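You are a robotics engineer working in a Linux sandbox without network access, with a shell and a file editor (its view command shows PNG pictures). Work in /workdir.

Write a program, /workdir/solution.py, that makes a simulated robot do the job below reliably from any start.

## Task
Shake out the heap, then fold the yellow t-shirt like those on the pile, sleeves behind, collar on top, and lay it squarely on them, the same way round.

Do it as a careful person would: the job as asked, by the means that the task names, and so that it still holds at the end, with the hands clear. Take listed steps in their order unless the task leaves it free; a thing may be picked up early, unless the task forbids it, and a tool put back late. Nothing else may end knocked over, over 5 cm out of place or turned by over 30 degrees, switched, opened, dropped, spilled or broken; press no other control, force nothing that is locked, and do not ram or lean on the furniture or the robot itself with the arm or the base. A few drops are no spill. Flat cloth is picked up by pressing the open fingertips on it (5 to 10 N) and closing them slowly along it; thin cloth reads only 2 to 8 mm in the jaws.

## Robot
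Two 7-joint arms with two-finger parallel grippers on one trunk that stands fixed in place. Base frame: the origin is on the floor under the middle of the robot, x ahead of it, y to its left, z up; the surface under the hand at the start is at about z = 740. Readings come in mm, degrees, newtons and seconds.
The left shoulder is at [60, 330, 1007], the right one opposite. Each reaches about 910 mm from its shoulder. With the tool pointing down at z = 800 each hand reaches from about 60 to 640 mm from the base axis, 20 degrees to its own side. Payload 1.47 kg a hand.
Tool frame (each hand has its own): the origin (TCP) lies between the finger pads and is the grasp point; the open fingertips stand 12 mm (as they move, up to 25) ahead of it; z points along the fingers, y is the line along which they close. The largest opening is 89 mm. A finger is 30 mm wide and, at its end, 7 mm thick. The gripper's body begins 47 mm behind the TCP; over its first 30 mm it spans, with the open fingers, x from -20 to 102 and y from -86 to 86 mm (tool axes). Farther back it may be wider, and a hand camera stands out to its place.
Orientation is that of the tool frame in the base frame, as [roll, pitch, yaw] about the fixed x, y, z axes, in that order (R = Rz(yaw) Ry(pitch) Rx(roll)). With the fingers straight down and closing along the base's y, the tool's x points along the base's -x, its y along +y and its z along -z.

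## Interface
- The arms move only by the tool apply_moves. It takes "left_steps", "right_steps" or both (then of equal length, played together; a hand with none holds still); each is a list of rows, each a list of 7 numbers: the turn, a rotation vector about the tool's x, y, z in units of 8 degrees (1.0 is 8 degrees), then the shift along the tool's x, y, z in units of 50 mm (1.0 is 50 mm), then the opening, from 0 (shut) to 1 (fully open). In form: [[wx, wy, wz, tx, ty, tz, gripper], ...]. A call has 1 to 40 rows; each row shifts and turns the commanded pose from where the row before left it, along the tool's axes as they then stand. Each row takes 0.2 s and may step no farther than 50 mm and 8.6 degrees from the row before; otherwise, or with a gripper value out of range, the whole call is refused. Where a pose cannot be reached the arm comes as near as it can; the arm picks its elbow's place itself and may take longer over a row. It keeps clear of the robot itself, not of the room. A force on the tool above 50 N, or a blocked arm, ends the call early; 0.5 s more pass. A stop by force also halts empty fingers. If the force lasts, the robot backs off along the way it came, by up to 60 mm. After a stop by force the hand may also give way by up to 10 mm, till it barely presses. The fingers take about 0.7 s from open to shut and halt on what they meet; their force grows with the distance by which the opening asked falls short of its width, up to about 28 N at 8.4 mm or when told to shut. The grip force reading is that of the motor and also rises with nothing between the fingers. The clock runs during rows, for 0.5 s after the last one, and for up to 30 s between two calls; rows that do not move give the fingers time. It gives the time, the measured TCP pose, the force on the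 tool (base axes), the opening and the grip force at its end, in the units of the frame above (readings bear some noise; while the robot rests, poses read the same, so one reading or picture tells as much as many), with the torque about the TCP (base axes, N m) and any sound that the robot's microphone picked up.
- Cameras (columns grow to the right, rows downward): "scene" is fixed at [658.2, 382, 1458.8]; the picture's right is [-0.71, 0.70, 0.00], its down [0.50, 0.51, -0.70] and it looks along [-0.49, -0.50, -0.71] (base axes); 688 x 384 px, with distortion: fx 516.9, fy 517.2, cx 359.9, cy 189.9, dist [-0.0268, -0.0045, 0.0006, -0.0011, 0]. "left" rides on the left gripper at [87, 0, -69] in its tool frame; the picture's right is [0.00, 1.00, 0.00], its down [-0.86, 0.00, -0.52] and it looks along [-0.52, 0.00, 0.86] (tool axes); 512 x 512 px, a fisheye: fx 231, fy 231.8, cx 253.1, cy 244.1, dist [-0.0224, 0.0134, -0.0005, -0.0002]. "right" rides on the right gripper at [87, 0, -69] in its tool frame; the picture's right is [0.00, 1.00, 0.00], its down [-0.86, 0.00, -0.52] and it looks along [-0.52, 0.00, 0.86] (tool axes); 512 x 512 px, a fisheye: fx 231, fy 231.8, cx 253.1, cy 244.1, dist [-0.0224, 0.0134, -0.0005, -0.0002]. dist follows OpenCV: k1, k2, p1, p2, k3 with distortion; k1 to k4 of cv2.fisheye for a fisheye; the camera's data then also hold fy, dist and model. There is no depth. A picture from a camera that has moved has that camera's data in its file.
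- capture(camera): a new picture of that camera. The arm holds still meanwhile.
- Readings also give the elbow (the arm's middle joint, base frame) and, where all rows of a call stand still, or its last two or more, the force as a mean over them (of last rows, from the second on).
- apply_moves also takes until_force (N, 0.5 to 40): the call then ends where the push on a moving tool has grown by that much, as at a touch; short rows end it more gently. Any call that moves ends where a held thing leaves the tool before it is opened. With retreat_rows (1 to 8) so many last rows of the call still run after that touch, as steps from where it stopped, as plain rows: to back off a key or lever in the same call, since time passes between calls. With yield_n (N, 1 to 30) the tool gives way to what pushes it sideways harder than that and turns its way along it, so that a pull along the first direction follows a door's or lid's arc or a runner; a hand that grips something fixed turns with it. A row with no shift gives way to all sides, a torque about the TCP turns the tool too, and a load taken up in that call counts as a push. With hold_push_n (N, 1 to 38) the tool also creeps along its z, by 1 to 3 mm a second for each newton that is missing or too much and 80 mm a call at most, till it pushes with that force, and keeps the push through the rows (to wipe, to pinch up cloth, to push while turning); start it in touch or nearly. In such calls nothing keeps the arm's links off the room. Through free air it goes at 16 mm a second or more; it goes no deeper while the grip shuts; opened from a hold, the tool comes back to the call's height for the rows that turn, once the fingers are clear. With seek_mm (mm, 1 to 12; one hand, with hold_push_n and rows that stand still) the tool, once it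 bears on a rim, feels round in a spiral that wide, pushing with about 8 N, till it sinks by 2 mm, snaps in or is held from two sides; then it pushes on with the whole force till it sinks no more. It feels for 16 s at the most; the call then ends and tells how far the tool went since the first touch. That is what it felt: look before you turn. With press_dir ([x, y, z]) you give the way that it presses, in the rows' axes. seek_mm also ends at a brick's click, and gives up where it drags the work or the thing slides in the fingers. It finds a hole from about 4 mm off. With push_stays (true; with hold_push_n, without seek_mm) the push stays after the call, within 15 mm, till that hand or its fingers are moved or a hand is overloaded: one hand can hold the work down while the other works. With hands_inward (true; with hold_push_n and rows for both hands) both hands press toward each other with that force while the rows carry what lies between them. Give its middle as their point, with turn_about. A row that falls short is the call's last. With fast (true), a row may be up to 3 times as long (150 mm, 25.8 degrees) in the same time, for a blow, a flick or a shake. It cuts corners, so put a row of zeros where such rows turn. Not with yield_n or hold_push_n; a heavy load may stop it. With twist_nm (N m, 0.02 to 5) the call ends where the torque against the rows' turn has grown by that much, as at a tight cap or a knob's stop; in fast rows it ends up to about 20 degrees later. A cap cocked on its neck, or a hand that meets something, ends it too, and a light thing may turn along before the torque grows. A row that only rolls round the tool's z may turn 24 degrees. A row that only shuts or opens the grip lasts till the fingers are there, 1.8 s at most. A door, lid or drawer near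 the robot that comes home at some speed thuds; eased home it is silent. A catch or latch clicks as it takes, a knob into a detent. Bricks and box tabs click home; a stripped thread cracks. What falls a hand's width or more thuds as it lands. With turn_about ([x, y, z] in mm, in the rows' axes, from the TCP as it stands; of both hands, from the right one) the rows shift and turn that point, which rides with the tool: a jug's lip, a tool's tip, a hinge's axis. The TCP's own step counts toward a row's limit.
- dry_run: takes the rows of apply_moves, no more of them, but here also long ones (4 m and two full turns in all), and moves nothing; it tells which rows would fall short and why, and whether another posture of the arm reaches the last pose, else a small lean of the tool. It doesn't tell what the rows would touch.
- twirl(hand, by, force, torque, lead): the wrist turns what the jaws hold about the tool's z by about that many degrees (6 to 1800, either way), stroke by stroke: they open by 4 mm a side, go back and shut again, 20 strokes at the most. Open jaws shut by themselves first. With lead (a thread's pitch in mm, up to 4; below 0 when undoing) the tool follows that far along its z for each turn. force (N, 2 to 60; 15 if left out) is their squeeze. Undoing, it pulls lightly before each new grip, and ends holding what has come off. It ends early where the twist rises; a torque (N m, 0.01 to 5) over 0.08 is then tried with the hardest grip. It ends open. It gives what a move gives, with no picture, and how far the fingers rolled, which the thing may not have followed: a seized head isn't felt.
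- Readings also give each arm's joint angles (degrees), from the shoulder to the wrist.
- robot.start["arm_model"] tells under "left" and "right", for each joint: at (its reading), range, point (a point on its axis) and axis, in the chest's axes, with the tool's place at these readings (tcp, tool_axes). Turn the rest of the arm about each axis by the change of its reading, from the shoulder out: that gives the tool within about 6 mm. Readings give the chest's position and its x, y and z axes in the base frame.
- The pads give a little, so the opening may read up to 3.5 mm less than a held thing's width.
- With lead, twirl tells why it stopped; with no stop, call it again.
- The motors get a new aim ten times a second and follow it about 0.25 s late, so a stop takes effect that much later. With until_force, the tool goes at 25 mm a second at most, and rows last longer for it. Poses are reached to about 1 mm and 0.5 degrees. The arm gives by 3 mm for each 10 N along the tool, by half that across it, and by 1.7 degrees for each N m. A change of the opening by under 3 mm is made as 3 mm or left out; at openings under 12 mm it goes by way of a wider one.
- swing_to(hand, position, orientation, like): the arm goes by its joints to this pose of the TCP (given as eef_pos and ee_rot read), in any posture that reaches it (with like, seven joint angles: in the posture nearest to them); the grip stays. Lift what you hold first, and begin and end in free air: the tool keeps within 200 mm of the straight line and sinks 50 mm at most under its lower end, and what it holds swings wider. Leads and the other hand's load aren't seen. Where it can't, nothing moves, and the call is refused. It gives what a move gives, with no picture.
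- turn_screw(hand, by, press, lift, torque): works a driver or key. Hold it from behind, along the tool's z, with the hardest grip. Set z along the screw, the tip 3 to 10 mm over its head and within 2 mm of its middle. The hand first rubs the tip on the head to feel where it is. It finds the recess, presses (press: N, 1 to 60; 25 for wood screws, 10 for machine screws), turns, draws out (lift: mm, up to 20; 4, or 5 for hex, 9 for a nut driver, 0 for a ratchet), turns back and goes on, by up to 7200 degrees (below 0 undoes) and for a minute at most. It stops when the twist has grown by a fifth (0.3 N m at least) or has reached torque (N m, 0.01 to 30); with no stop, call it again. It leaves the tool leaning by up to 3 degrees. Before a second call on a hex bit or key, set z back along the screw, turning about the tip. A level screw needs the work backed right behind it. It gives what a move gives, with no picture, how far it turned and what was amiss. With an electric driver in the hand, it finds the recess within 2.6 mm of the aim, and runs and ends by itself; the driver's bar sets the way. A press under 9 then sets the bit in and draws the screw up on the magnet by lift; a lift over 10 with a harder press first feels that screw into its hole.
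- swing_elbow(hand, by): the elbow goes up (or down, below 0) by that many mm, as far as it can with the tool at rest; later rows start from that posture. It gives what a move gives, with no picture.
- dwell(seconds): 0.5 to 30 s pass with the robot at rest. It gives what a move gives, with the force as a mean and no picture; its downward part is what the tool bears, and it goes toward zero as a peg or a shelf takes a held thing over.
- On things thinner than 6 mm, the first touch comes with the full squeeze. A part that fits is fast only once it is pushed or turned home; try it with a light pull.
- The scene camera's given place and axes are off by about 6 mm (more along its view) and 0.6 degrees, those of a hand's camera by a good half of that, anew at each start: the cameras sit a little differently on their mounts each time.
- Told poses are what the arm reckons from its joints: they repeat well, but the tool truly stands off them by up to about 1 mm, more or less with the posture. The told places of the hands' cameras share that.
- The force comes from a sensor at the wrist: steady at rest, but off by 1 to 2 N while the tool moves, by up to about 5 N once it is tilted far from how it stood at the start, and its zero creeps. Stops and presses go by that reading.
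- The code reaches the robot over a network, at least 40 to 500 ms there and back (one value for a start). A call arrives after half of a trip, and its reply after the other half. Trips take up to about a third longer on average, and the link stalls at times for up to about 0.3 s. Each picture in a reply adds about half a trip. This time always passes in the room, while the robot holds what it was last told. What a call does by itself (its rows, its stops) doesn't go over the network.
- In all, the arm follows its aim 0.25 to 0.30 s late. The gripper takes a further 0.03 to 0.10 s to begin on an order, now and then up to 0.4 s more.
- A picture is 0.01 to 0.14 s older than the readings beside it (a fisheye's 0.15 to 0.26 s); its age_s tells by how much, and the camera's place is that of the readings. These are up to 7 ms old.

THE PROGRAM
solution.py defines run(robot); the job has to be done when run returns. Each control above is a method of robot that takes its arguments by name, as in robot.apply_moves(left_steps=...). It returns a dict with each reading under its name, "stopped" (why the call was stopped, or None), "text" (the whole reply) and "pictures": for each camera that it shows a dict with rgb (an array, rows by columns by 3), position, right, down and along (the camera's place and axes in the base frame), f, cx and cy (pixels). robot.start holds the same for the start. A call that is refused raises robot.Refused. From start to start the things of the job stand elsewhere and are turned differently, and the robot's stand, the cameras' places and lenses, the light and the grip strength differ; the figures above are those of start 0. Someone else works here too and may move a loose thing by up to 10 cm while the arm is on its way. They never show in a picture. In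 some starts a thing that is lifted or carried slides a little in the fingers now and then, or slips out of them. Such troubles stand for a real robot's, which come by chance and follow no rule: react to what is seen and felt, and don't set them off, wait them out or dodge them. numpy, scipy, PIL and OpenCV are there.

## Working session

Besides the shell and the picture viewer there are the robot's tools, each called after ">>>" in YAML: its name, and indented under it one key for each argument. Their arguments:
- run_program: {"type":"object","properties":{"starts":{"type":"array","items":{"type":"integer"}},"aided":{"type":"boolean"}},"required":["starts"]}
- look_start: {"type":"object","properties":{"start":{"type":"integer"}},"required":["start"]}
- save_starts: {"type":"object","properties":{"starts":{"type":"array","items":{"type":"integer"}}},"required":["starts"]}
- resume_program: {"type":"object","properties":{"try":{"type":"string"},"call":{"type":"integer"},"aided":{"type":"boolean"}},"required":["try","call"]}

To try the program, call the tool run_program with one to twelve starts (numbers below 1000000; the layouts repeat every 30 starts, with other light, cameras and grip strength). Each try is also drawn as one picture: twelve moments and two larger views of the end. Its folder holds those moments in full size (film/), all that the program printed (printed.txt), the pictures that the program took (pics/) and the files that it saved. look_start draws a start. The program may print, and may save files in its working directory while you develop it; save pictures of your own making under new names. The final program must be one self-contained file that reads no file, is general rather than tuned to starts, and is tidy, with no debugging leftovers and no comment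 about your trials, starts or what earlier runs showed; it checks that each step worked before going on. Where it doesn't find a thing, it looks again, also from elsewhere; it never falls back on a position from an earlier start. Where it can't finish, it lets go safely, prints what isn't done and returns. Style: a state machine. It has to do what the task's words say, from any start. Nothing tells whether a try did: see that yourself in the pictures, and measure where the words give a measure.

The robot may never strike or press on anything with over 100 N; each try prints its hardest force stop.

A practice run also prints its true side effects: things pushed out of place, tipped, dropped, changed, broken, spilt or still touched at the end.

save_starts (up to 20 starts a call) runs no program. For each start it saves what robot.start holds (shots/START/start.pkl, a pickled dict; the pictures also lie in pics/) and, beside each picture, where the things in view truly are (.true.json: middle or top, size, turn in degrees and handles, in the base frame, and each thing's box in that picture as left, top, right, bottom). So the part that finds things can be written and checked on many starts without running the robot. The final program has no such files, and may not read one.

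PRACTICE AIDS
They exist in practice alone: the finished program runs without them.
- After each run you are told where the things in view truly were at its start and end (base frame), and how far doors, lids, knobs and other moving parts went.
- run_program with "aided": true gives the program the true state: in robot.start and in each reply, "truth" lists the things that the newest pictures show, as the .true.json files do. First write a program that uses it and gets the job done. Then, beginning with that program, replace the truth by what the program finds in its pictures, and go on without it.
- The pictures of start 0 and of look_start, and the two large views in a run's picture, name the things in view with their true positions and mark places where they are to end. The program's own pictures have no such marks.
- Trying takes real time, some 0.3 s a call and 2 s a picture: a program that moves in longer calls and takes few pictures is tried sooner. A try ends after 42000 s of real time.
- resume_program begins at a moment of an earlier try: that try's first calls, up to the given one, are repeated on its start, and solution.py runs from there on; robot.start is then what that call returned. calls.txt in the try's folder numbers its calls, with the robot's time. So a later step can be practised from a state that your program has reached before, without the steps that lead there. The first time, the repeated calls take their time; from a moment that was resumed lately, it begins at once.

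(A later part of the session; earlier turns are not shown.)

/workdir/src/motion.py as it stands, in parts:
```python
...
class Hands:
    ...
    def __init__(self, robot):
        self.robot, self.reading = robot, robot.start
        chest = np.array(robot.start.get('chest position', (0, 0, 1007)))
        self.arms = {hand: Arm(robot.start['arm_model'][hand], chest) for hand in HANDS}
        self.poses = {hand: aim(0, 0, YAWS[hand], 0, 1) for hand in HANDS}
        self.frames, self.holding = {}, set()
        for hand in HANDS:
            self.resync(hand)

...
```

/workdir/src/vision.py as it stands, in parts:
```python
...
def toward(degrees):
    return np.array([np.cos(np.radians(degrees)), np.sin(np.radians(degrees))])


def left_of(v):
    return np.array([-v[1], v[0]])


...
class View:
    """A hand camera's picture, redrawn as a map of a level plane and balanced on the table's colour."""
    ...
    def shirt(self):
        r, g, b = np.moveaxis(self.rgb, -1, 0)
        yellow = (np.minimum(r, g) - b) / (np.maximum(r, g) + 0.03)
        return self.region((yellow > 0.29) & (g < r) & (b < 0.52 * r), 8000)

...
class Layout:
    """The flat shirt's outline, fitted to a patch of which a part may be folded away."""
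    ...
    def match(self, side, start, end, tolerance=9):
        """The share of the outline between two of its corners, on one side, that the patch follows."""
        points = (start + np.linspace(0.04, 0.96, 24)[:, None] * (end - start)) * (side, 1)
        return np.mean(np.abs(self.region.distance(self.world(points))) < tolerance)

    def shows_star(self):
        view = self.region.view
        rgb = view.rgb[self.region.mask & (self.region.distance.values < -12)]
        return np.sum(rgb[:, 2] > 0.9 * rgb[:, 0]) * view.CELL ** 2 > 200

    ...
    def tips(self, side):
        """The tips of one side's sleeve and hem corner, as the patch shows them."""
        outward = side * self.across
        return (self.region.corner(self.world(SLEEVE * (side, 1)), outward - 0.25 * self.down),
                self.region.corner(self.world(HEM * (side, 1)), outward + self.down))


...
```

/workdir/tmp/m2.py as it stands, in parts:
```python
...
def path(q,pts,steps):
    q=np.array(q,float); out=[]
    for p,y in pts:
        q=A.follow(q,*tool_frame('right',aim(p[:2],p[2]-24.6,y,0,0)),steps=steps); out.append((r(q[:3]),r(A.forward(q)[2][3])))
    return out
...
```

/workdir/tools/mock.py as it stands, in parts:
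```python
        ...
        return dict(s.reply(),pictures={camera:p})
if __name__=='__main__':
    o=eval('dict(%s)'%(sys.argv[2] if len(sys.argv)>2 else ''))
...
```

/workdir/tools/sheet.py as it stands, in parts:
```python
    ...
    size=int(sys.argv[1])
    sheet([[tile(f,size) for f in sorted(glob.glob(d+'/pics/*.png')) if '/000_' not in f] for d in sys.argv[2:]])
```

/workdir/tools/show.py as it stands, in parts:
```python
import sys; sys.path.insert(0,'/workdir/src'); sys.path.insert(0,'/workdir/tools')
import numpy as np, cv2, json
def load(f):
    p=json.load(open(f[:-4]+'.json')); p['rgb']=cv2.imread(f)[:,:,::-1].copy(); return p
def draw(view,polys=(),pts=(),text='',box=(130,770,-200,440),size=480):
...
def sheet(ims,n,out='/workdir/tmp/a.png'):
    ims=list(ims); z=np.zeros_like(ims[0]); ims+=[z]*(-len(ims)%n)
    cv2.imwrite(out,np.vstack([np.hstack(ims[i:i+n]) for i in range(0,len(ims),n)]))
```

```bash
cd /workdir && for n in 0 1 2 3 4 5 6 7 8 9 10 11; do echo "--- $n: $(grep -E '^== |MISHAP' runs/009_start$n/printed.txt | sed 's/== //' | tr '\n' ' ')"; grep 'fit' runs/009_start$n/printed.txt | sed -n 2,3p | cut -c1-170; done; sed -n 1,45p runs/009_start0/printed.txt | cut -c1-170; ls runs/009_start0/pics
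```

```text
--- 0: start survey shake_out survey shake_out survey shake_out survey lay_out survey shake_out 
   fit 464 area 971 [444, 237, 139] star False [[7, 0, 0, 0], [9, 9, 3, 0]] folds [([234, -86], 42), ([265, 48], 103)] side None
   fit 493 area 1032 [131, 69, 282] star False [[2, 8, 8, 3], [0, 0, 0, 9]] folds [([141, 181], 146), ([99, 170], 107)] side None
--- 1: start survey shake_out survey lay_out survey lay_out survey shake_out survey shake_out survey shake_out 
   fit 694 area 992 [474, 266, 126] star True [[1, 0, 0, 0], [10, 10, 10, 3]] folds [([239, -69], 75), ([261, 65], 123)] side -1
   fit 687 area 941 [400, 340, 170] star False [[0, 0, 0, 2], [5, 10, 10, 10]] folds [([55, 37], 3), ([243, 134], 30)] side -1
--- 2: start survey shake_out survey shake_out survey shake_out survey shake_out survey shake_out survey 
   fit 682 area 1117 [483, 231, 135] star False [[7, 0, 0, 0], [10, 10, 5, 5]] folds [([270, -50], 70), ([256, 90], 114)] side None
   fit 715 area 1148 [476, 224, 138] star True [[10, 0, 0, 0], [10, 10, 2, 8]] folds [([268, -42], 66), ([243, 109], 121)] side None
--- 3: start survey shake_out MISHAP the cloth slipped out of a hand recover survey shake_out survey shake_out survey shake_out survey shake_out survey 
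   fit 279 area 330 [272, 93, 314] star False [[8, 9, 2, 0], [0, 0, 0, 0]] folds [([128, 129], 121), None] side None
   fit 542 area 941 [448, 222, 124] star True [[9, 0, 0, 0], [10, 10, 5, 0]] folds [([284, -154], 72), ([244, 82], 146)] side None
--- 4: start survey shake_out survey shake_out survey shake_out survey shake_out survey shake_out 
   fit 822 area 1108 [472, 243, 133] star False [[9, 0, 0, 0], [10, 10, 8, 3]] folds [([274, -65], 69), ([263, 77], 114)] side None
   fit 429 area 1080 [488, 280, 155] star True [[10, 10, 2, 3], [0, 0, 1, 0]] folds [([251, 104], 54), ([198, 20], 73)] side None
--- 5: start survey shake_out survey lay_out survey lay_out survey lay_out survey shake_out survey shake_out 
   fit 698 area 1015 [478, 281, 123] star True [[2, 0, 0, 0], [10, 10, 10, 2]] folds [([253, -76], 72), ([266, 62], 126)] side -1
   fit 743 area 980 [351, 340, 180] star False [[0, 0, 0, 4], [7, 10, 10, 10]] folds [([56, 57], 3), ([243, 131], 37)] side -1
--- 6: start survey shake_out survey shake_out survey shake_out survey shake_out survey shake_out 
   fit 487 area 826 [43, 110, 252] star False [[0, 0, 2, 6], [0, 8, 8, 10]] folds [([-11, 199], 66), ([144, 163], 151)] side None
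   fit 453 area 733 [88, -109, 322] star False [[0, 5, 6, 10], [0, 0, 0, 9]] folds [([111, 184], 141), ([-148, 173], 3)] side None
--- 7: start survey shake_out survey shake_out survey shake_out survey shake_out MISHAP the arms have no room for a move recover survey shake_out survey shake_out 
   fit 561 area 862 [55, 103, 254] star False [[0, 0, 2, 9], [0, 5, 9, 10]] folds [([0, 212], 79), ([149, 164], 155)] side None
   fit 496 area 799 [419, -91, 50] star False [[10, 10, 8, 0], [0, 0, 0, 0]] folds [([233, 89], 152), ([203, -138], 44)] side None
--- 8: start survey shake_out survey lay_out survey lay_out survey lay_out survey lay_out survey shake_out 
   fit 699 area 1016 [471, 239, 124] star True [[3, 0, 0, 0], [10, 10, 10, 2]] folds [([255, -68], 77), ([258, 69], 128)] side -1
   fit 763 area 1001 [357, 348, 179] star False [[0, 0, 0, 2], [10, 10, 10, 10]] folds [([61, 62], 2), ([238, 135], 37)] side -1
--- 9: start survey shake_out survey lay_out survey shake_out survey shake_out survey shake_out survey 
   fit 541 area 937 [508, 296, 127] star True [[0, 0, 2, 0], [7, 10, 10, 3]] folds [([124, 69], 81), ([260, 72], 112)] side -1
   fit 634 area 972 [410, 299, 172] star False [[2, 0, 0, 3], [10, 10, 0, 8]] folds [([89, 60], 5), ([247, 90], 50)] side -1
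--- 10: start survey shake_out survey shake_out survey lay_out survey shake_out survey shake_out 
   fit 710 area 1067 [467, 218, 133] star False [[8, 0, 0, 0], [10, 10, 8, 3]] folds [([265, -81], 63), ([265, 67], 116)] side None
   fit 649 area 1117 [476, 223, 135] star True [[0, 0, 1, 0], [7, 10, 10, 5]] folds [([253, -54], 81), ([262, 77], 114)] side -1
--- 11: start survey shake_out survey shake_out survey shake_out survey shake_out survey shake_out 
   fit 585 area 802 [57, 117, 248] star False [[0, 0, 0, 7], [2, 8, 9, 10]] folds [([-9, 188], 67), ([161, 148], 153)] side None
   fit 679 area 958 [460, -67, 53] star False [[10, 10, 9, 0], [5, 0, 0, 0]] folds [([252, 77], 137), ([260, -111], 51)] side None
{'gamma': 0, 'slide': 35, 'half_height': 90, 'final': 'V2side', 't1': 12, 't2': 28, 'trail': 35, 'lax': (18, 5, 15)}
== start
1 sw0 t=3.9 l[386,255,1105] F[0,0,0] g88.8|r[420,-200,1124] F[0,0,0] g88.8   
2 sw0 t=8.6 l[370,130,1150] F[0,0,0] g88.8|r[420,-200,1124] F[0,0,0] g88.8   
3 cap right
     T [[469, 63, 741], [397, 54, 741], [341, 156, 741], [445, -19, 741], [306, 80, 745]] 0.21 851.0
== survey
4 ap1 t=10.6 l[370,130,1150] F[0,0,0] g32.1|r[420,-200,1124] F[0,0,0] g32.1 m[215,98,72]  
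5 cap left
     T [[469, 63, 741], [397, 54, 741], [341, 156, 741], [445, -19, 741], [306, 80, 745]] 0.21 851.0
   fit 233 area 290 [202, 25, 323] star False [[7, 8, 1, 0], [0, 0, 0, 0]] folds [([143, 76], 115), None] side None
== shake_out
6 ap2 t=13.7 l[298,59,1150] F[0,0,0] g32.1|r[420,-200,1125] F[0,0,0] g32.1 m[173,98,74]  
7 cap left
     T [[469, 63, 741], [397, 54, 741], [341, 156, 741], [445, -19, 741], [306, 80, 745]] 0.21 851.0
8 ap6 t=16.3 l[338,154,770] F[0,0,0] g32.1|r[420,-200,1124] F[0,0,0] g32.1 m[190,98,23]  
9 ap8 t=19.1 l[339,153,768] F[0,-1,6] g2.7|r[420,-200,1125] F[0,0,0] g32.1 m[297,98,23]  
10 ap8 t=22.4 l[448,130,1286] F[0,0,-1] g2.7|r[420,-200,1125] F[0,0,0] g32.1 m[221,98,25]  
11 ap26 t=29.5 l[397,332,847] F[0,0,0] g2.7|r[380,-21,1035] F[0,0,0] g32.1 m[155,98,28]  
12 cap right
     T [[389, 74, 742], [424, 78, 794], [399, 331, 819], [494, 110, 741], [436, 173, 770]] 0.31 831.0
13 ap5 t=31.8 l[397,332,847] F[0,0,0] g2.7|r[432,29,774] F[0,0,6] g32.1 m[184,121,64]  
14 ap8 t=35.2 l[397,332,847] F[0,0,0] g2.7|r[433,29,772] F[-1,-1,6] g2.1 m[188,164,64]  
15 ap8 t=38.4 l[478,260,1156] F[0,0,0] g2.7|r[479,-56,1156] F[0,0,0] g2.1 m[183,120,29]  
16 ap19 t=41.6 l[478,307,1156] F[0,-2,0] g2.7|r[479,-102,1156] F[0,2,0] g2.1 m[207,105,79] stopped in row 12 (right hand): the force on the tool changed by as much as was
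17 ap1 t=42.8 l[480,299,1160] F[0,-2,0] g2.7|r[480,-100,1160] F[0,1,0] g2.1 m[279,113,82]  
18 ap26 t=48.9 l[259,300,787] F[0,-1,0] g2.7|r[254,-101,788] F[0,2,0] g2.1 m[277,110,8]  
19 ap2 t=50.5 l[259,300,787] F[0,0,0] g32.1|r[254,-102,788] F[0,0,0] g32.1 m[277,109,8]  
== survey
20 ap5 t=53.2 l[370,131,1150] F[0,0,0] g32.1|r[420,-201,1126] F[0,0,0] g32.1 m[215,72,18]  
21 sw0 t=55.1 l[370,130,1150] F[0,0,0] g32.1|r[420,-201,1126] F[0,0,0] g32.1   
22 cap left
     T [[352, -84, 742], [369, 1, 756], [245, 286, 748], [532, -13, 741], [467, 226, 746]] 0.68 782.0
   fit 464 area 971 [444, 237, 139] star False [[7, 0, 0, 0], [9, 9, 3, 0]] folds [([234, -86], 42), ([265, 48], 103)] side None
== shake_out
23 ap1 t=57.4 l[280,92,1149] F[0,0,0] g32.1|r[420,-201,1125] F[0,0,0] g32.1 m[210,91,69]  
24 cap left
     T [[352, -84, 742], [369, 1, 756], [245, 286, 748], [532, -13, 741], [467, 226, 746]] 0.68 782.0
25 ap7 t=60.7 l[522,-17,770] F[0,0,0] g32.1|r[420,-201,1126] F[0,0,0] g32.1 m[115,92,63]  
26 ap8 t=63.7 l[524,-18,768] F[-1,0,8] g3.6|r[420,-201,1126] F[0,0,0] g32.1 m[166,91,79]  
27 ap9 t=67.1 l[450,127,1285] F[0,0,-1] g3.3|r[420,-201,1126] F[0,0,0] g32.1 m[108,91,58]  
28 ap26 t=74.2 l[399,330,848] F[0,0,0] g3.6|r[381,-23,1036] F[0,0,0] g32.1 m[155,91,28]  
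29 cap right
     T [[434, 91, 752], [372, 85, 762], [491, 75, 745], [406, 331, 827], [477, 189, 760]] 0.3 835.0
30 ap5 t=76.5 l[399,330,848] F[0,0,0] g3.6|r[491,47,774] F[1,0,5] g32.1 m[177,126,69]  
000_left.json
000_left.png
000_right.json
000_right.png
000_scene.json
000_scene.png
004_right.json
004_right.png
006_left.json
006_left.png
009_left.json
009_left.png
016_right.json
016_right.png
030_left.json
030_left.png
032_left.json
032_left.png
040_right.json
040_right.png
054_left.json
054_left.png
056_left.json
056_left.png
063_right.json
063_right.png
076_left.json
076_left.png
085_scene.json
085_scene.png
089_scene.json
089_scene.png
093_left.json
093_left.png
095_left.json
095_left.png
101_right.json
101_right.png
```

```bash
cd /workdir && cat > tools/pics.py <<'E'
"""pictures by call number of a dev run"""
import sys,glob,json,re; sys.path.insert(0,'/workdir/tools')
from show import *
from vision import *
def caps(run):
    """list of (state, camera, file) for each capture"""
    import os
    f=run+'/log.txt' if os.path.exists(run+'/log.txt') else run+'/printed.txt'
    files=[x for x in sorted(glob.glob(run+'/pics/*.png')) if '/000_' not in x]; out=[]; st=''
    for l in open(f):
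        if l.startswith('== '): st=l[3:].strip()
        m=re.match(r'(\d+) cap (\w+)',l)
        if m and len(out)<len(files): out.append((st,m[2],files[len(out)],int(m[1])))
    return out
def tile(c,size=400,box=(130,770,-200,440),crop=None):
    st,cam,f,n=c; p=load(f); label='%s:%d %s'%(f.split('/')[-3].split('start')[-1],n,st)
    if cam=='scene' or crop:
        im=p['rgb'][:,:,::-1]
        im=im[:,152:536] if crop is None else im[crop[1]:crop[3],crop[0]:crop[2]]
        im=cv2.resize(im,(int(size*(box[3]-box[2])/(box[1]-box[0])),size),interpolation=cv2.INTER_CUBIC); cv2.putText(im,label,(30,size-6),0,.45,(255,0,255),1,cv2.LINE_AA); return im
    return np.ascontiguousarray(draw(View(p),text=label,box=box,size=size))
E
python - <<'E'
import sys; sys.path.insert(0,'/workdir/tools')
from pics import *
ims=[]
for n in range(12):
    C=caps(f'/workdir/runs/009_start{n}')
    i=[k for k,c in enumerate(C) if c[0]=='shake_out' and c[1]=='right'][0]
    ims+=[tile(C[i],330),tile(C[i+1],330)]
sheet(ims,6)
E
```

```text
(no output)
```

View /workdir/tmp/a.png

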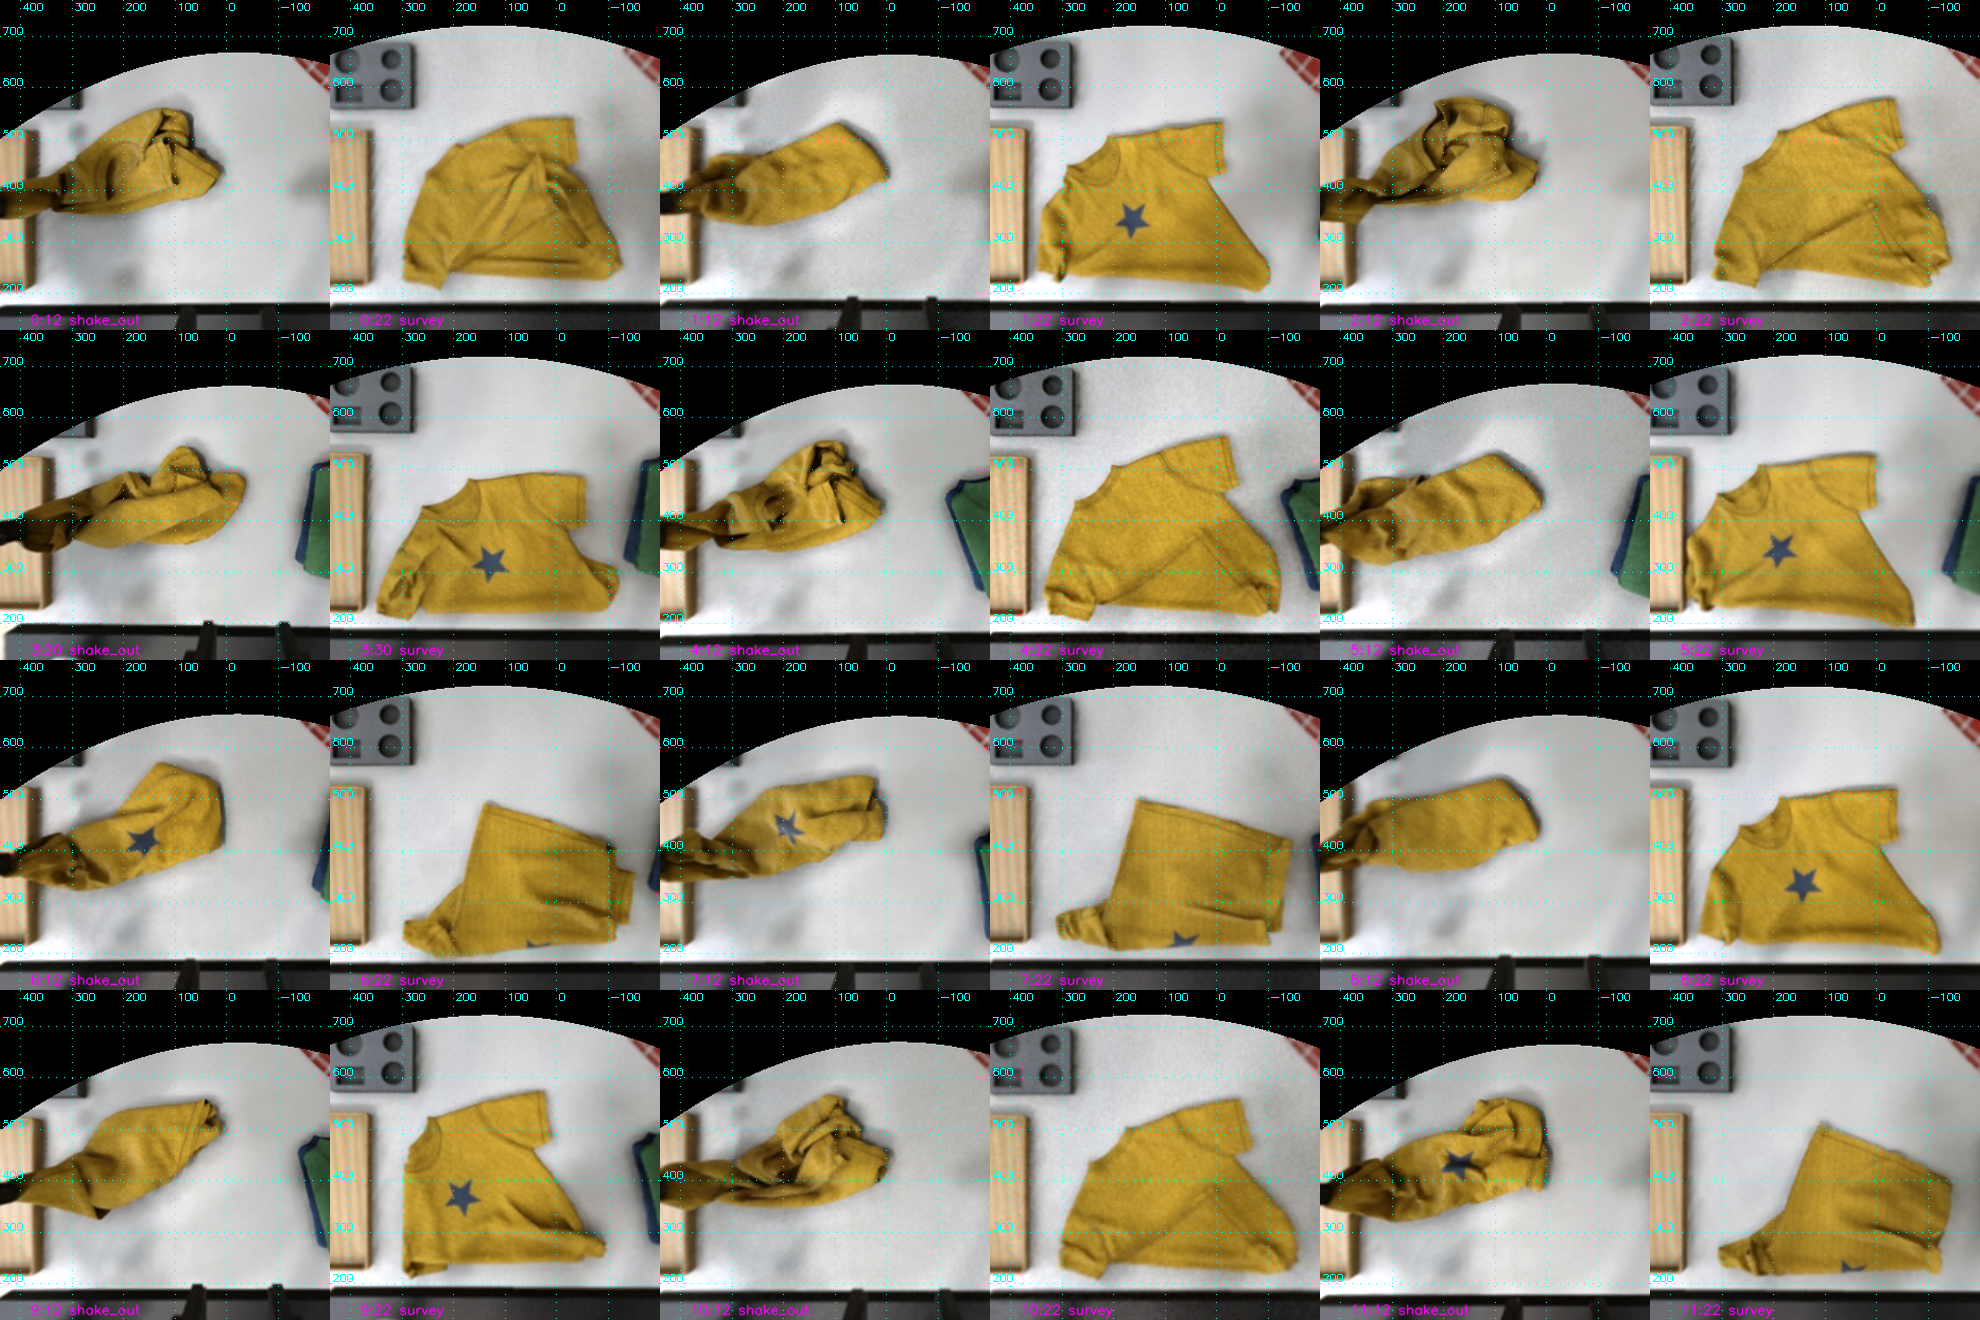

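```bash
cd /workdir && python - <<'E'
import sys; sys.path.insert(0,'/workdir/tools')
from pics import *
ims=[]
for n in (1,5,8,9,10,0):
    C=caps(f'/workdir/runs/009_start{n}')
    for k,c in enumerate(C):
        if c[0]=='lay_out' and C[k-1][0]=='survey' and k+2<len(C):
            ims+=[tile(C[k-1],320),tile(C[k],320),tile(C[k+2],320)]
print(len(ims))
sheet(ims,6)
E
```

```text
36
```

View /workdir/tmp/a.png

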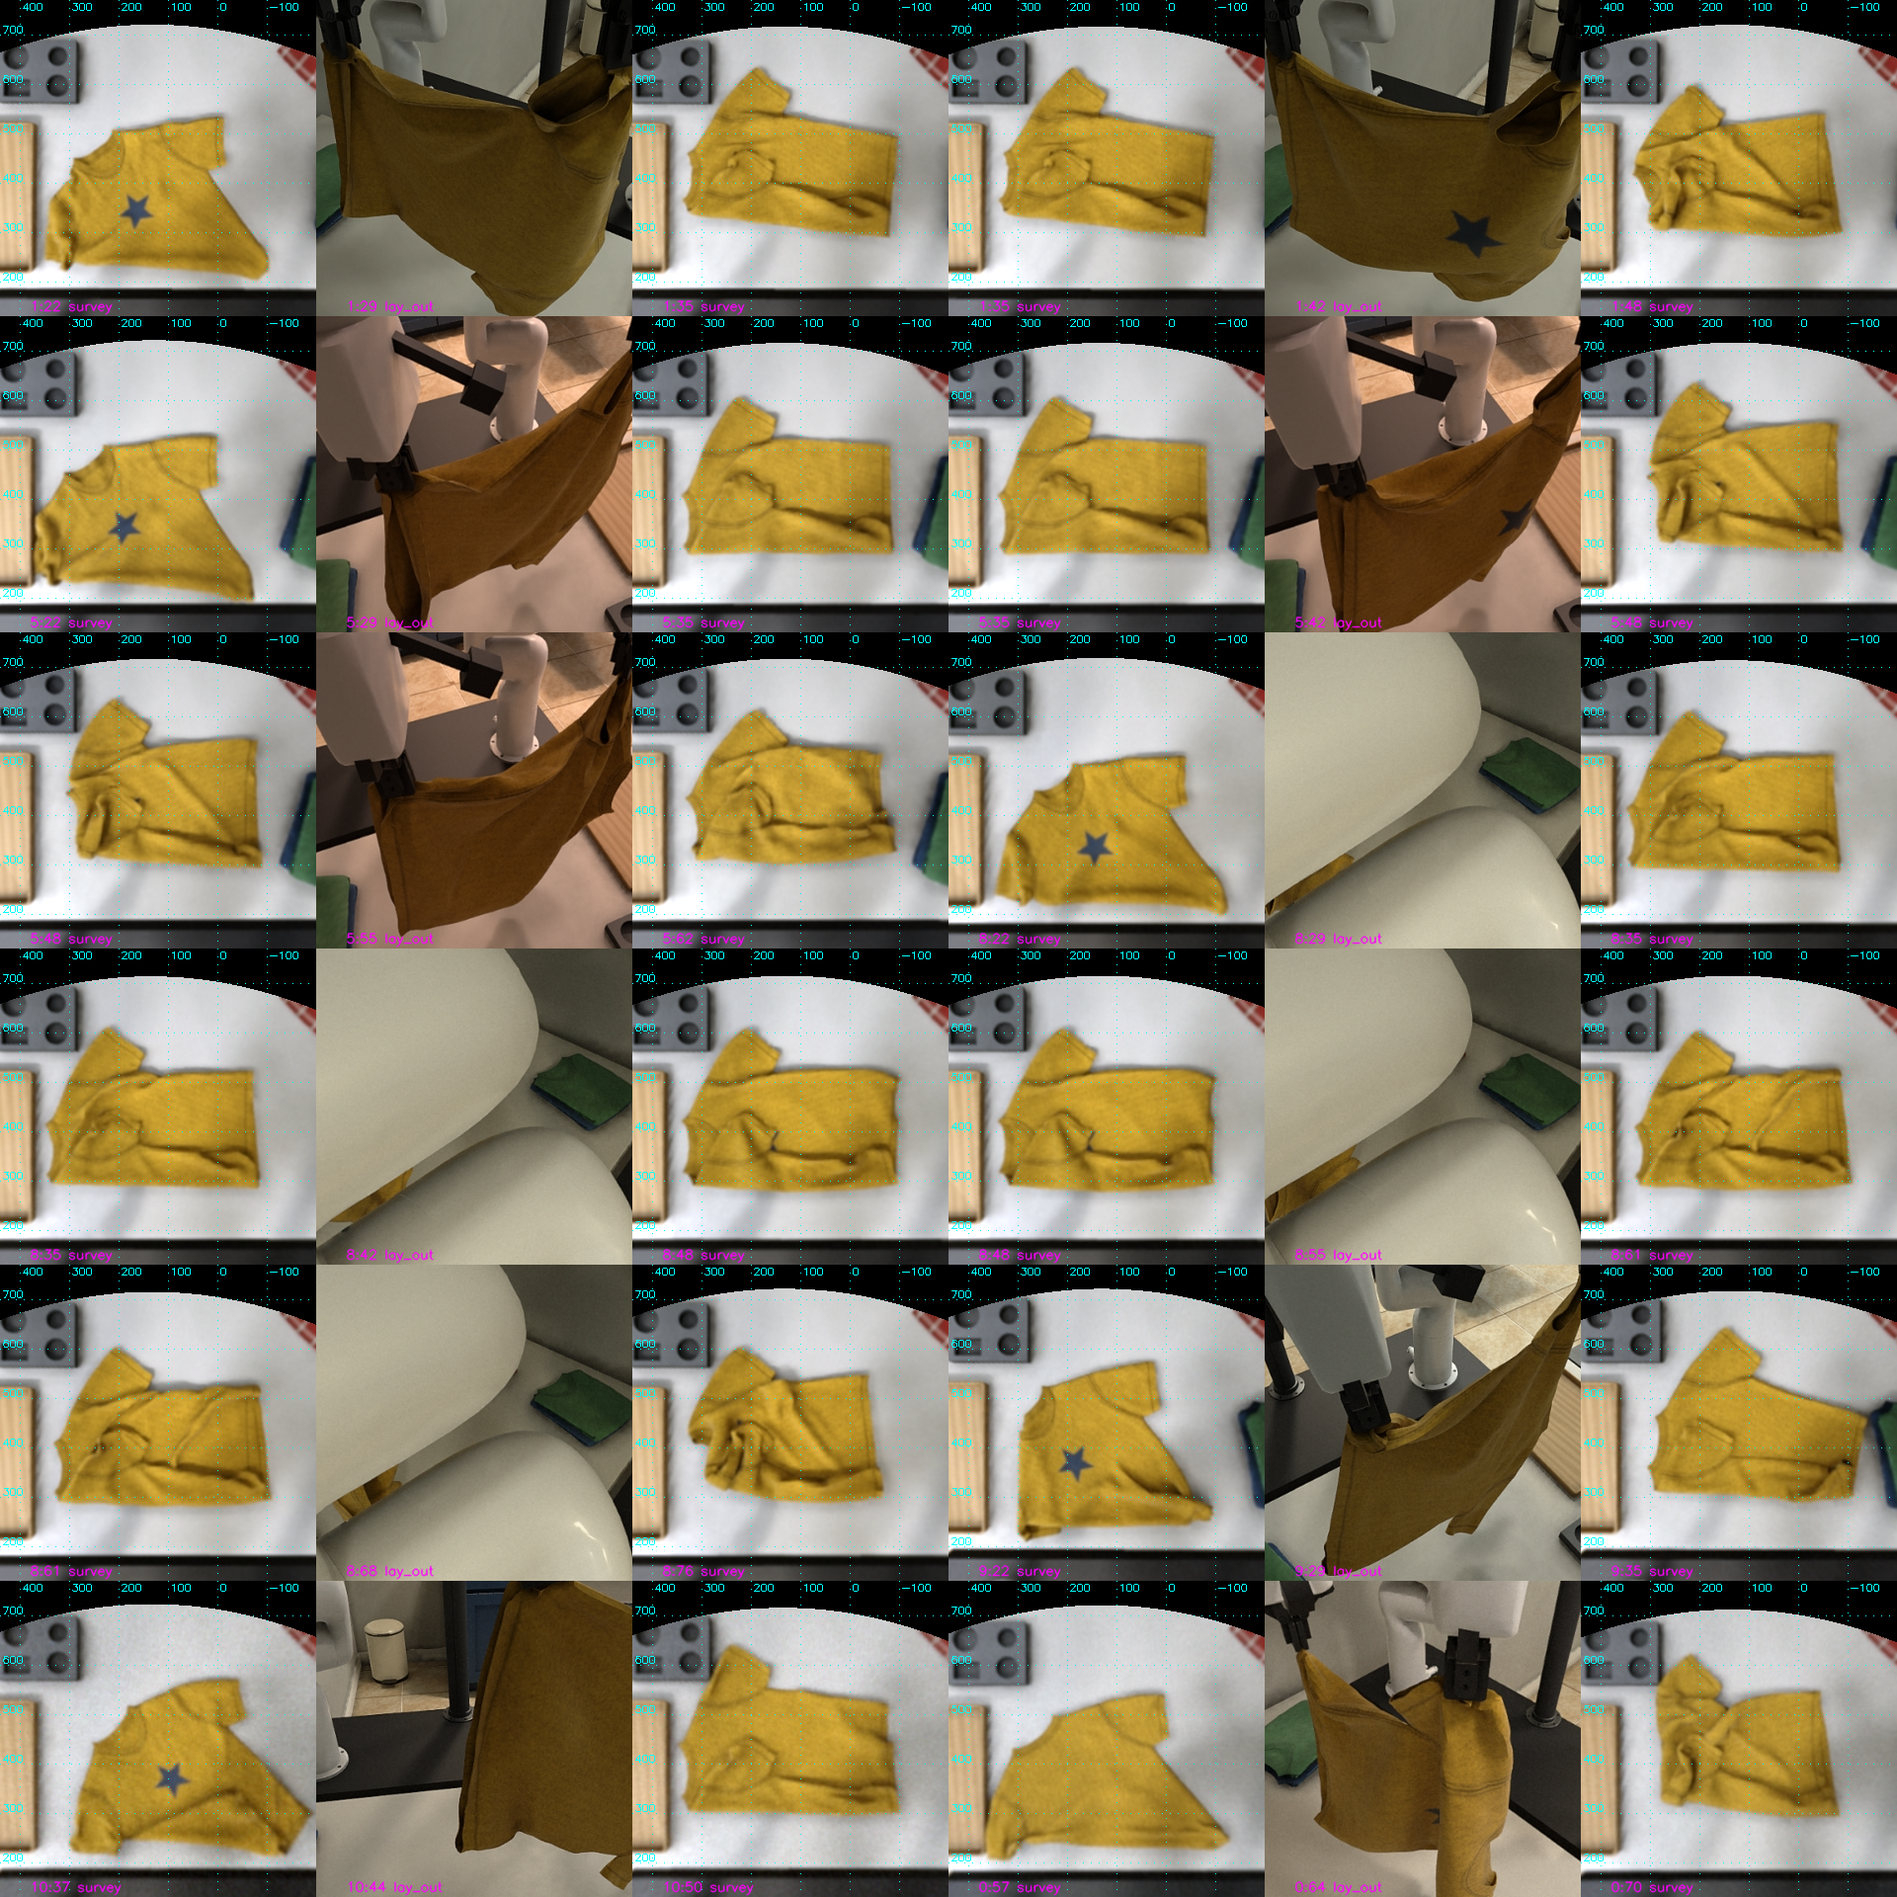

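```bash
cd /workdir && cut -c1-150 runs/006_start2/printed.txt | head -40; ls runs/006_start2 runs/006_start2/pics | tr '\n' ' '; sed -n '/== lay_out/,/fit/p' runs/009_start5/printed.txt | head -24 | cut -c1-130
python - <<'E'
import sys; sys.path.insert(0,'/workdir/tools')
from pics import *
ims=[]
for n,k in ((5,35),(8,35),(10,50),(1,35)):
    C=caps(f'/workdir/runs/009_start{n}')
    c=[c for c in C if c[3]==k][0]
    ims+=[tile(c,600,box=(230,680,-150,390))]
sheet(ims,2)
E
```

```text
     T [[469, 62, 741], [397, 54, 741], [341, 156, 741], [445, -19, 741], [306, 80, 745]] 0.21
1 swing t=4.0 l [414.3, 206.3, 1073.1] [-180, 0, -180] F[-0.2, 0.1, 0.2] gap89.0 | r [379.5, -140.2, 1149.9] [180, 0, 0] F[0.0, 0.0, -0.1] gap89.0 E [
     T [[469, 62, 741], [397, 54, 741], [341, 156, 741], [445, -19, 741], [306, 80, 745]] 0.21
    [-22. -26.  39. 105.  16.  96.  15.] [-21.3, -25.4, 37.9, 104.8, 15.2, 95.4, 15.4]
2 swing t=7.9 l [429.5, 199.9, 1149.8] [180, 0, 0] F[0.1, -0.2, -0.2] gap89.0 | r [379.7, -139.8, 1150.2] [180, 0, 0] F[0.1, 0.1, 0.0] gap89.0 E [-10.
     T [[469, 62, 741], [397, 54, 741], [341, 156, 741], [445, -19, 741], [306, 80, 745]] 0.21
    [ 18. -15.   1. 102.   0.  93.  19.] [17.0, -14.6, 1.8, 102.0, 0.7, 92.5, 18.7]
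3 go5 53.3s t=9.6 l [347.5, 144.4, 772.3] [-180, 0, 26] F[0.1, 0.2, 0.3] gap35.8 | r [379.7, -139.8, 1150.2] [180, 0, 0] F[0.3, -0.1, -0.3] gap89.0 E 
     T [[469, 62, 741], [397, 54, 741], [342, 155, 741], [445, -19, 741], [305, 81, 745]] 0.21
4 go8 104.1s t=12.2 l [349.7, 143.3, 768.5] [180, 0, 27] F[-0.5, 0.1, 8.8] gap3.5 | r [379.6, -139.8, 1150.2] [180, 0, 0] F[0.3, 0.0, -0.2] gap89.0 E 
     T [[469, 62, 741], [394, 60, 741], [348, 143, 741], [445, -19, 741], [302, 83, 745]] 0.21
5 go16 127.6s t=17.5 l [448.9, 128.9, 1287.1] [-180, 0, 0] F[-0.3, -0.1, -0.7] gap3.5 | r [379.7, -139.9, 1150.2] [180, 0, 0] F[0.0, -0.4, -0.1] gap89
     T [[434, 59, 797], [453, 94, 947], [448, 130, 1260], [455, 158, 815], [487, 58, 1047]] 0.11
6 go15 82.2s t=21.2 l [398.3, 331.4, 849.7] [-180, 0, 0] F[0.3, 0.5, 0.2] gap3.5 | r [380.4, -230.0, 1099.4] [180, 0, 0] F[-0.1, -0.1, -0.3] gap89.0 E
     T [[468, -28, 742], [440, 101, 771], [397, 332, 822], [496, 78, 741], [428, 139, 785]] 0.33
7 go3 36.3s t=22.6 l [398.0, 331.1, 849.9] [-180, 0, 0] F[0.0, 0.0, -0.2] gap3.5 | r [399.1, 0.4, 1000.4] [180, 0, 0] F[0.0, -0.7, -0.4] gap89.0 E [96
     T [[468, -28, 742], [440, 101, 771], [397, 332, 822], [496, 78, 741], [428, 139, 785]] 0.33
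8 cap right 5.1s
     T [[468, -28, 742], [440, 101, 771], [397, 332, 822], [496, 78, 741], [428, 139, 785]] 0.33
9 go4 35.8s t=24.2 l [398.2, 330.6, 849.7] [-180, 0, 0] F[-0.1, 0.0, 0.0] gap3.5 | r [465.6, -12.7, 772.4] [-180, 0, 11] F[0.1, -0.1, 0.3] gap35.5 E [
     T [[469, -28, 743], [440, 101, 771], [397, 331, 822], [496, 78, 741], [428, 139, 785]] 0.33
10 go8 89.6s t=27.6 l [398.1, 330.6, 849.7] [-180, 0, 0] F[0.0, 0.0, 0.1] gap3.5 | r [467.0, -10.7, 766.9] [-179, 0, 11] F[-0.3, 0.2, 7.1] gap3.5 E [2
     T [[466, -11, 741], [443, 98, 769], [397, 331, 822], [497, 78, 741], [429, 136, 784]] 0.33
11 go7 75.3s t=30.5 l [479.2, 294.7, 1160.2] [-180, 0, 0] F[0.0, -0.1, -0.5] gap3.5 | r [477.2, -53.1, 1157.1] [180, 0, 0] F[0.3, 0.0, -0.5] gap3.5 E 
     T [[476, -55, 1131], [514, 71, 918], [479, 295, 1132], [487, 12, 806], [507, 245, 912]] 0.26
12 go15 132.6s t=34.6 l [480.9, 364.5, 1160.2] [180, 0, 0] F[0.0, -2.4, -0.4] gap3.5 | r [480.1, -124.4, 1159.8] [180, 0, 0] F[0.2, 2.5, -0.5] gap3.5 
     T [[479, -126, 1133], [492, 87, 985], [480, 365, 1133], [493, 12, 855], [484, 255, 938]] 0.18
width 488.9
13 go8 65.6s t=36.9 l [479.9, 360.7, 1161.3] [180, 0, 0] F[0.2, -1.6, -0.4] gap3.5 | r [480.0, -120.1, 1161.1] [180, 0, 0] F[0.0, 1.2, -0.3] gap3.5 E 
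     T [[479, -122, 1134], [490, 88, 981], [479, 361, 1134], [492, 13, 850], [489, 256, 935]] 0.18
14 cap scene 4.9s
     T [[479, -122, 1134], [488, 88, 979], [479, 361, 1133], [493, 12, 849], [489, 255, 934]] 0.18
15 go24 313.2s t=48.9 l [238.2, 361.9, 899.1] [-180, 0, 0] F[-0.1, 0.1, -0.1] gap31.4 | r [240.0, -121.8, 899.8] [180, 0, 0] F[-0.2, -0.1, 0.1] gap31.
     T [[231, -126, 742], [385, 91, 751], [234, 360, 767], [508, 4, 746], [435, 254, 742]] 0.7
16 go4 10.0s t=51.2 l [432.3, 131.7, 1150.6] [180, 0, 0] F[-0.2, -0.2, 0.0] gap88.3 | r [381.4, -198.6, 1150.1] [180, 0, 0] F[0.2, -0.2, -0.2] gap89.0
     T [[231, -126, 742], [385, 91, 751], [234, 360, 767], [508, 4, 746], [435, 254, 742]] 0.7
17 cap left 1.6s
     T [[231, -126, 742], [385, 91, 751], [234, 360, 767], [508, 4, 746], [435, 254, 742]] 0.7
18 go5 7.7s t=53.0 l [365.9, 83.4, 772.5] [-180, 0, 54] F[0.0, 0.3, 0.0] gap35.5 | r [231.5, -107.5, 772.4] [180, 0, 55] F[0.1, -0.4, 0.6] gap35.8 E [
     T [[230, -126, 747], [385, 92, 752], [234, 360, 767], [508, 4, 746], [435, 254, 742]] 0.7
runs/006_start2: calls.txt film film.png pics printed.txt solution.py  runs/006_start2/pics: 000_left.json 000_left.png 000_right.json 000_right.png 000_scene.json 000_scene.png 011_right.json 011_right.png 019_scene.json 019_scene.png 023_left.json 023_left.png 031_scene.json 031_scene.png 034_left.json 034_left.png 037_left.json 037_left.png 039_left.json 039_left.png == lay_out
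23 ap6 t=54.4 l[370,131,1149] F[0,0,0] g32.3|r[215,-56,772] F[0,0,1] g32.3 m[148,85,21]  
24 ap8 t=56.7 l[370,131,1149] F[0,0,0] g32.3|r[221,-48,769] F[-1,-1,8] g5.7 m[197,128,21]  
25 ap6 t=59.2 l[510,20,770] F[0,0,0] g32.3|r[221,-47,769] F[0,0,7] g5.7 m[146,130,65]  
26 ap8 t=61.5 l[505,26,767] F[0,-1,5] g2.3|r[221,-47,769] F[0,0,6] g5.7 m[144,130,68]  
27 ap10 t=64.1 l[459,258,1282] F[0,0,0] g2.3|r[495,-24,1230] F[0,0,0] g5.2 m[99,82,24]  
28 ap8 t=66.8 l[460,258,1284] F[0,0,-1] g2.3|r[494,-24,1231] F[0,0,0] g5.2 m[158,144,26]  
29 cap scene
     T [[528, -68, 951], [509, -26, 1195], [458, 266, 1254], [435, 204, 806], [424, 322, 1036]] 0.15 1267.0
30 ap18 t=71.1 l[384,249,1013] F[0,-1,-1] g2.1|r[422,-33,960] F[0,0,0] g5.2 m[156,119,21]  
   MARGIN [118, 110, 4]   (6, 'left', [29, -27, 7, 154, 2, 77, 171])
31 ap16 t=75.0 l[441,224,776] F[0,-1,0] g2.1|r[350,-57,776] F[0,0,0] g4.8 m[118,110,4]  
32 cap scene
     T [[499, -84, 742], [348, -63, 744], [428, 232, 753], [595, 230, 742], [355, 320, 744]] 0.67 770.0
33 ap4 t=77.1 l[470,224,784] F[0,-1,0] g17.2|r[380,-56,784] F[0,0,0] g18.1 m[132,140,30]  
== survey
34 ap8 t=80.2 l[372,129,1147] F[0,0,0] g31.5|r[421,-201,1123] F[0,0,0] g31.5 m[132,100,28]  
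35 cap left
     T [[499, -84, 742], [347, -63, 745], [438, 236, 756], [595, 230, 742], [356, 320, 744]] 0.67 769.0
   fit 743 area 980 [351, 340, 180] star False [[0, 0, 0, 4], [7, 10, 10, 10]] folds [([56, 57], 3), ([243, 131], 37)] side -1
== lay_out
36 ap6 t=82.5 l[370,129,1146] F[0,0,0] g31.5|r[492,-66,769] F[0,0,0] g31.5 m[155,101,60]  
37 ap8 t=84.8 l[371,129,1146] F[0,0,0] g31.5|r[488,-58,767] F[1,-1,6] g2.3 m[184,138,61]  
38 ap7 t=86.8 l[584,226,767] F[1,0,1] g31.5|r[487,-58,767] F[-1,-1,10] g2.3 m[140,141,62]  
```

View /workdir/tmp/a.png

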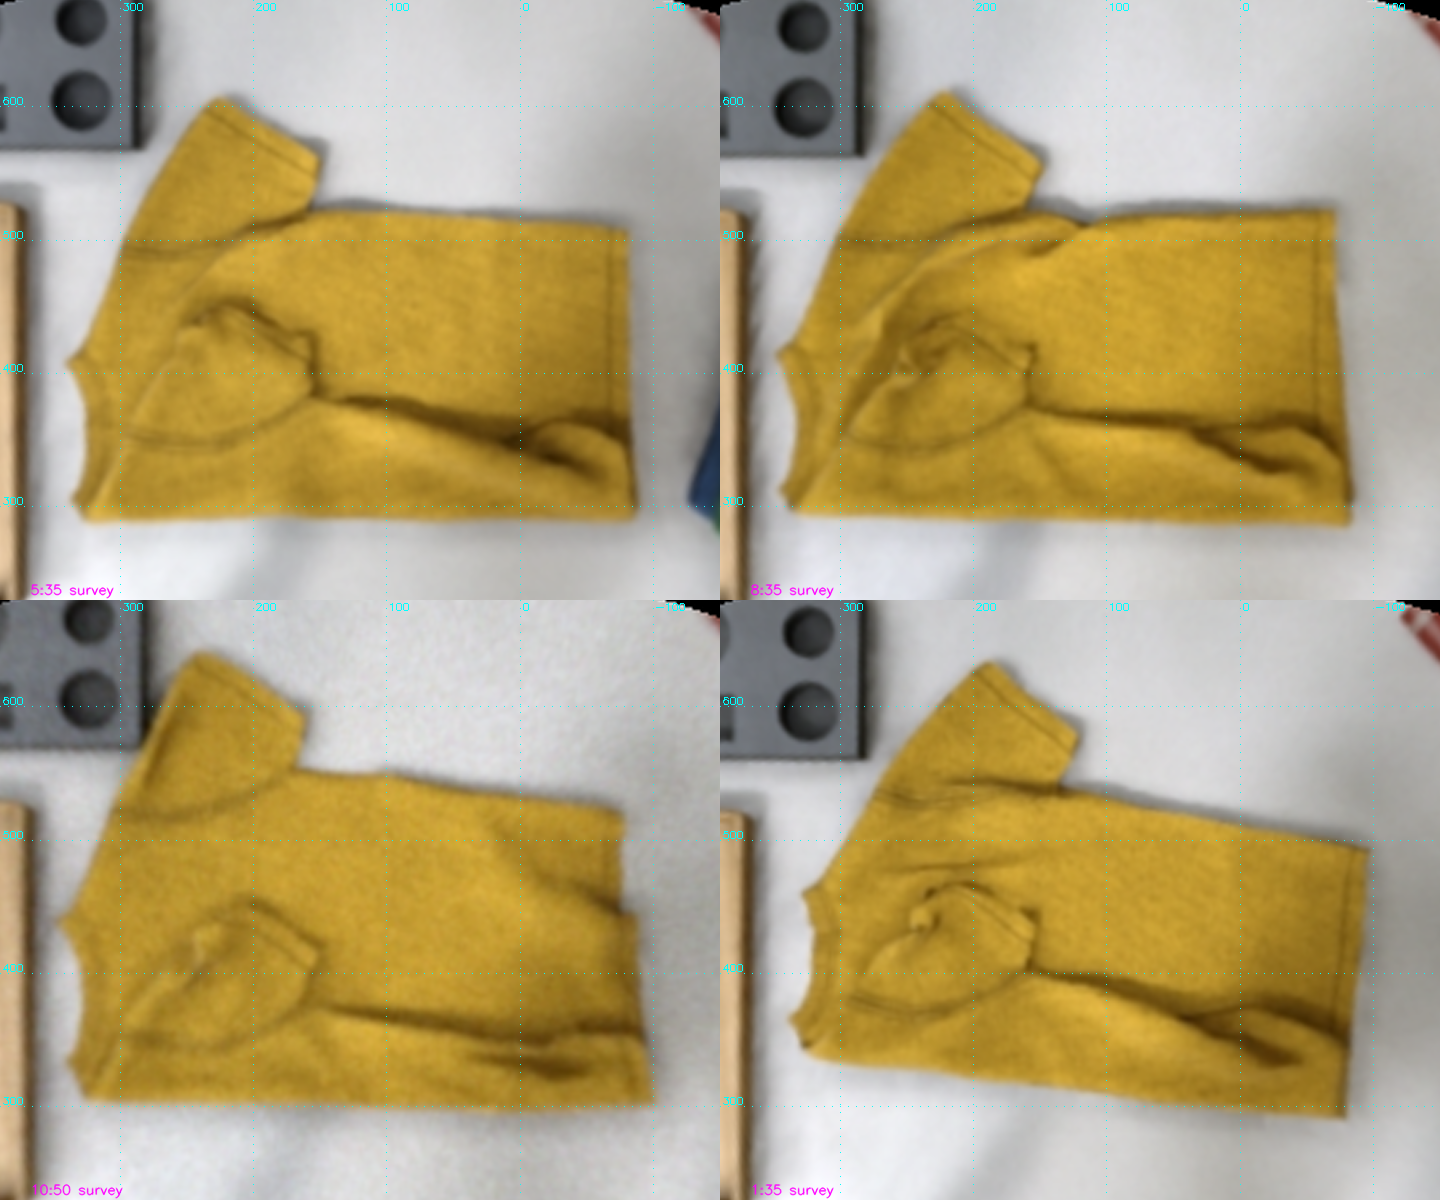

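```bash
cd /workdir
cat > tmp/n1.py <<'E'
import sys,pickle; sys.path.insert(0,'/workdir/tools')
from pics import *
D=[]
for n in range(12):
    for c in caps(f'/workdir/runs/009_start{n}'):
        if c[0]=='survey':
            V=View(load(c[2])); S=V.shirt(); L=Layout.fit(S); D.append((n,c,L.pose,L.score,L.shows_star(),[L.match(s,NECK,SLEEVE) for s in (1,-1)]))
pickle.dump(D,open('/workdir/tmp/surveys.pkl','wb'))
E
time python tmp/n1.py
cat > tmp/n2.py <<'E'
import sys,pickle; sys.path.insert(0,'/workdir/tools')
from pics import *
def sample(p,xy,z=744):
    rays=np.dstack([xy,np.full(xy.shape[:2],z)])-p['position']
    x,y,z=(rays@np.asarray(p[k]) for k in('right','down','along')); r=np.hypot(x,y)+1e-9; a=np.arctan2(r,z); b=a*np.polyval(np.r_[p['dist'][3::-1],1],a**2)
    return cv2.remap(p['rgb'].astype('f4'),(p['cx']+p['f']*b*x/r).astype('f4'),(p['cy']+p['fy']*b*y/r).astype('f4'),cv2.INTER_CUBIC)
if __name__=='__main__':
  ims=[]
  for n,c,pose,score,star,m in pickle.load(open('/workdir/tmp/surveys.pkl','rb')):
    if max(m)<0.7 or score<420: continue
    a=toward(pose[2]); d=left_of(a); v,u=np.mgrid[-20:110:.8,-95:95:.8]
    im=sample(load(c[2]),pose[:2]+u[...,None]*a+v[...,None]*d)
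    g=np.log(im[...,0]+im[...,1]+1); g=g-cv2.GaussianBlur(g,(0,0),10); g=np.clip(128+g*700,0,255).astype('u1'); g=cv2.cvtColor(g,cv2.COLOR_GRAY2BGR)
    cv2.putText(g,'%d:%d %d %s'%(n,c[3],score,'*'*int(star)),(2,155),0,.45,(255,0,255),1,cv2.LINE_AA); ims.append(g)
  sheet(ims,7)
E
python tmp/n2.py
```

```text
real	0m23.358s
user	0m23.344s
sys	0m0.140s
```

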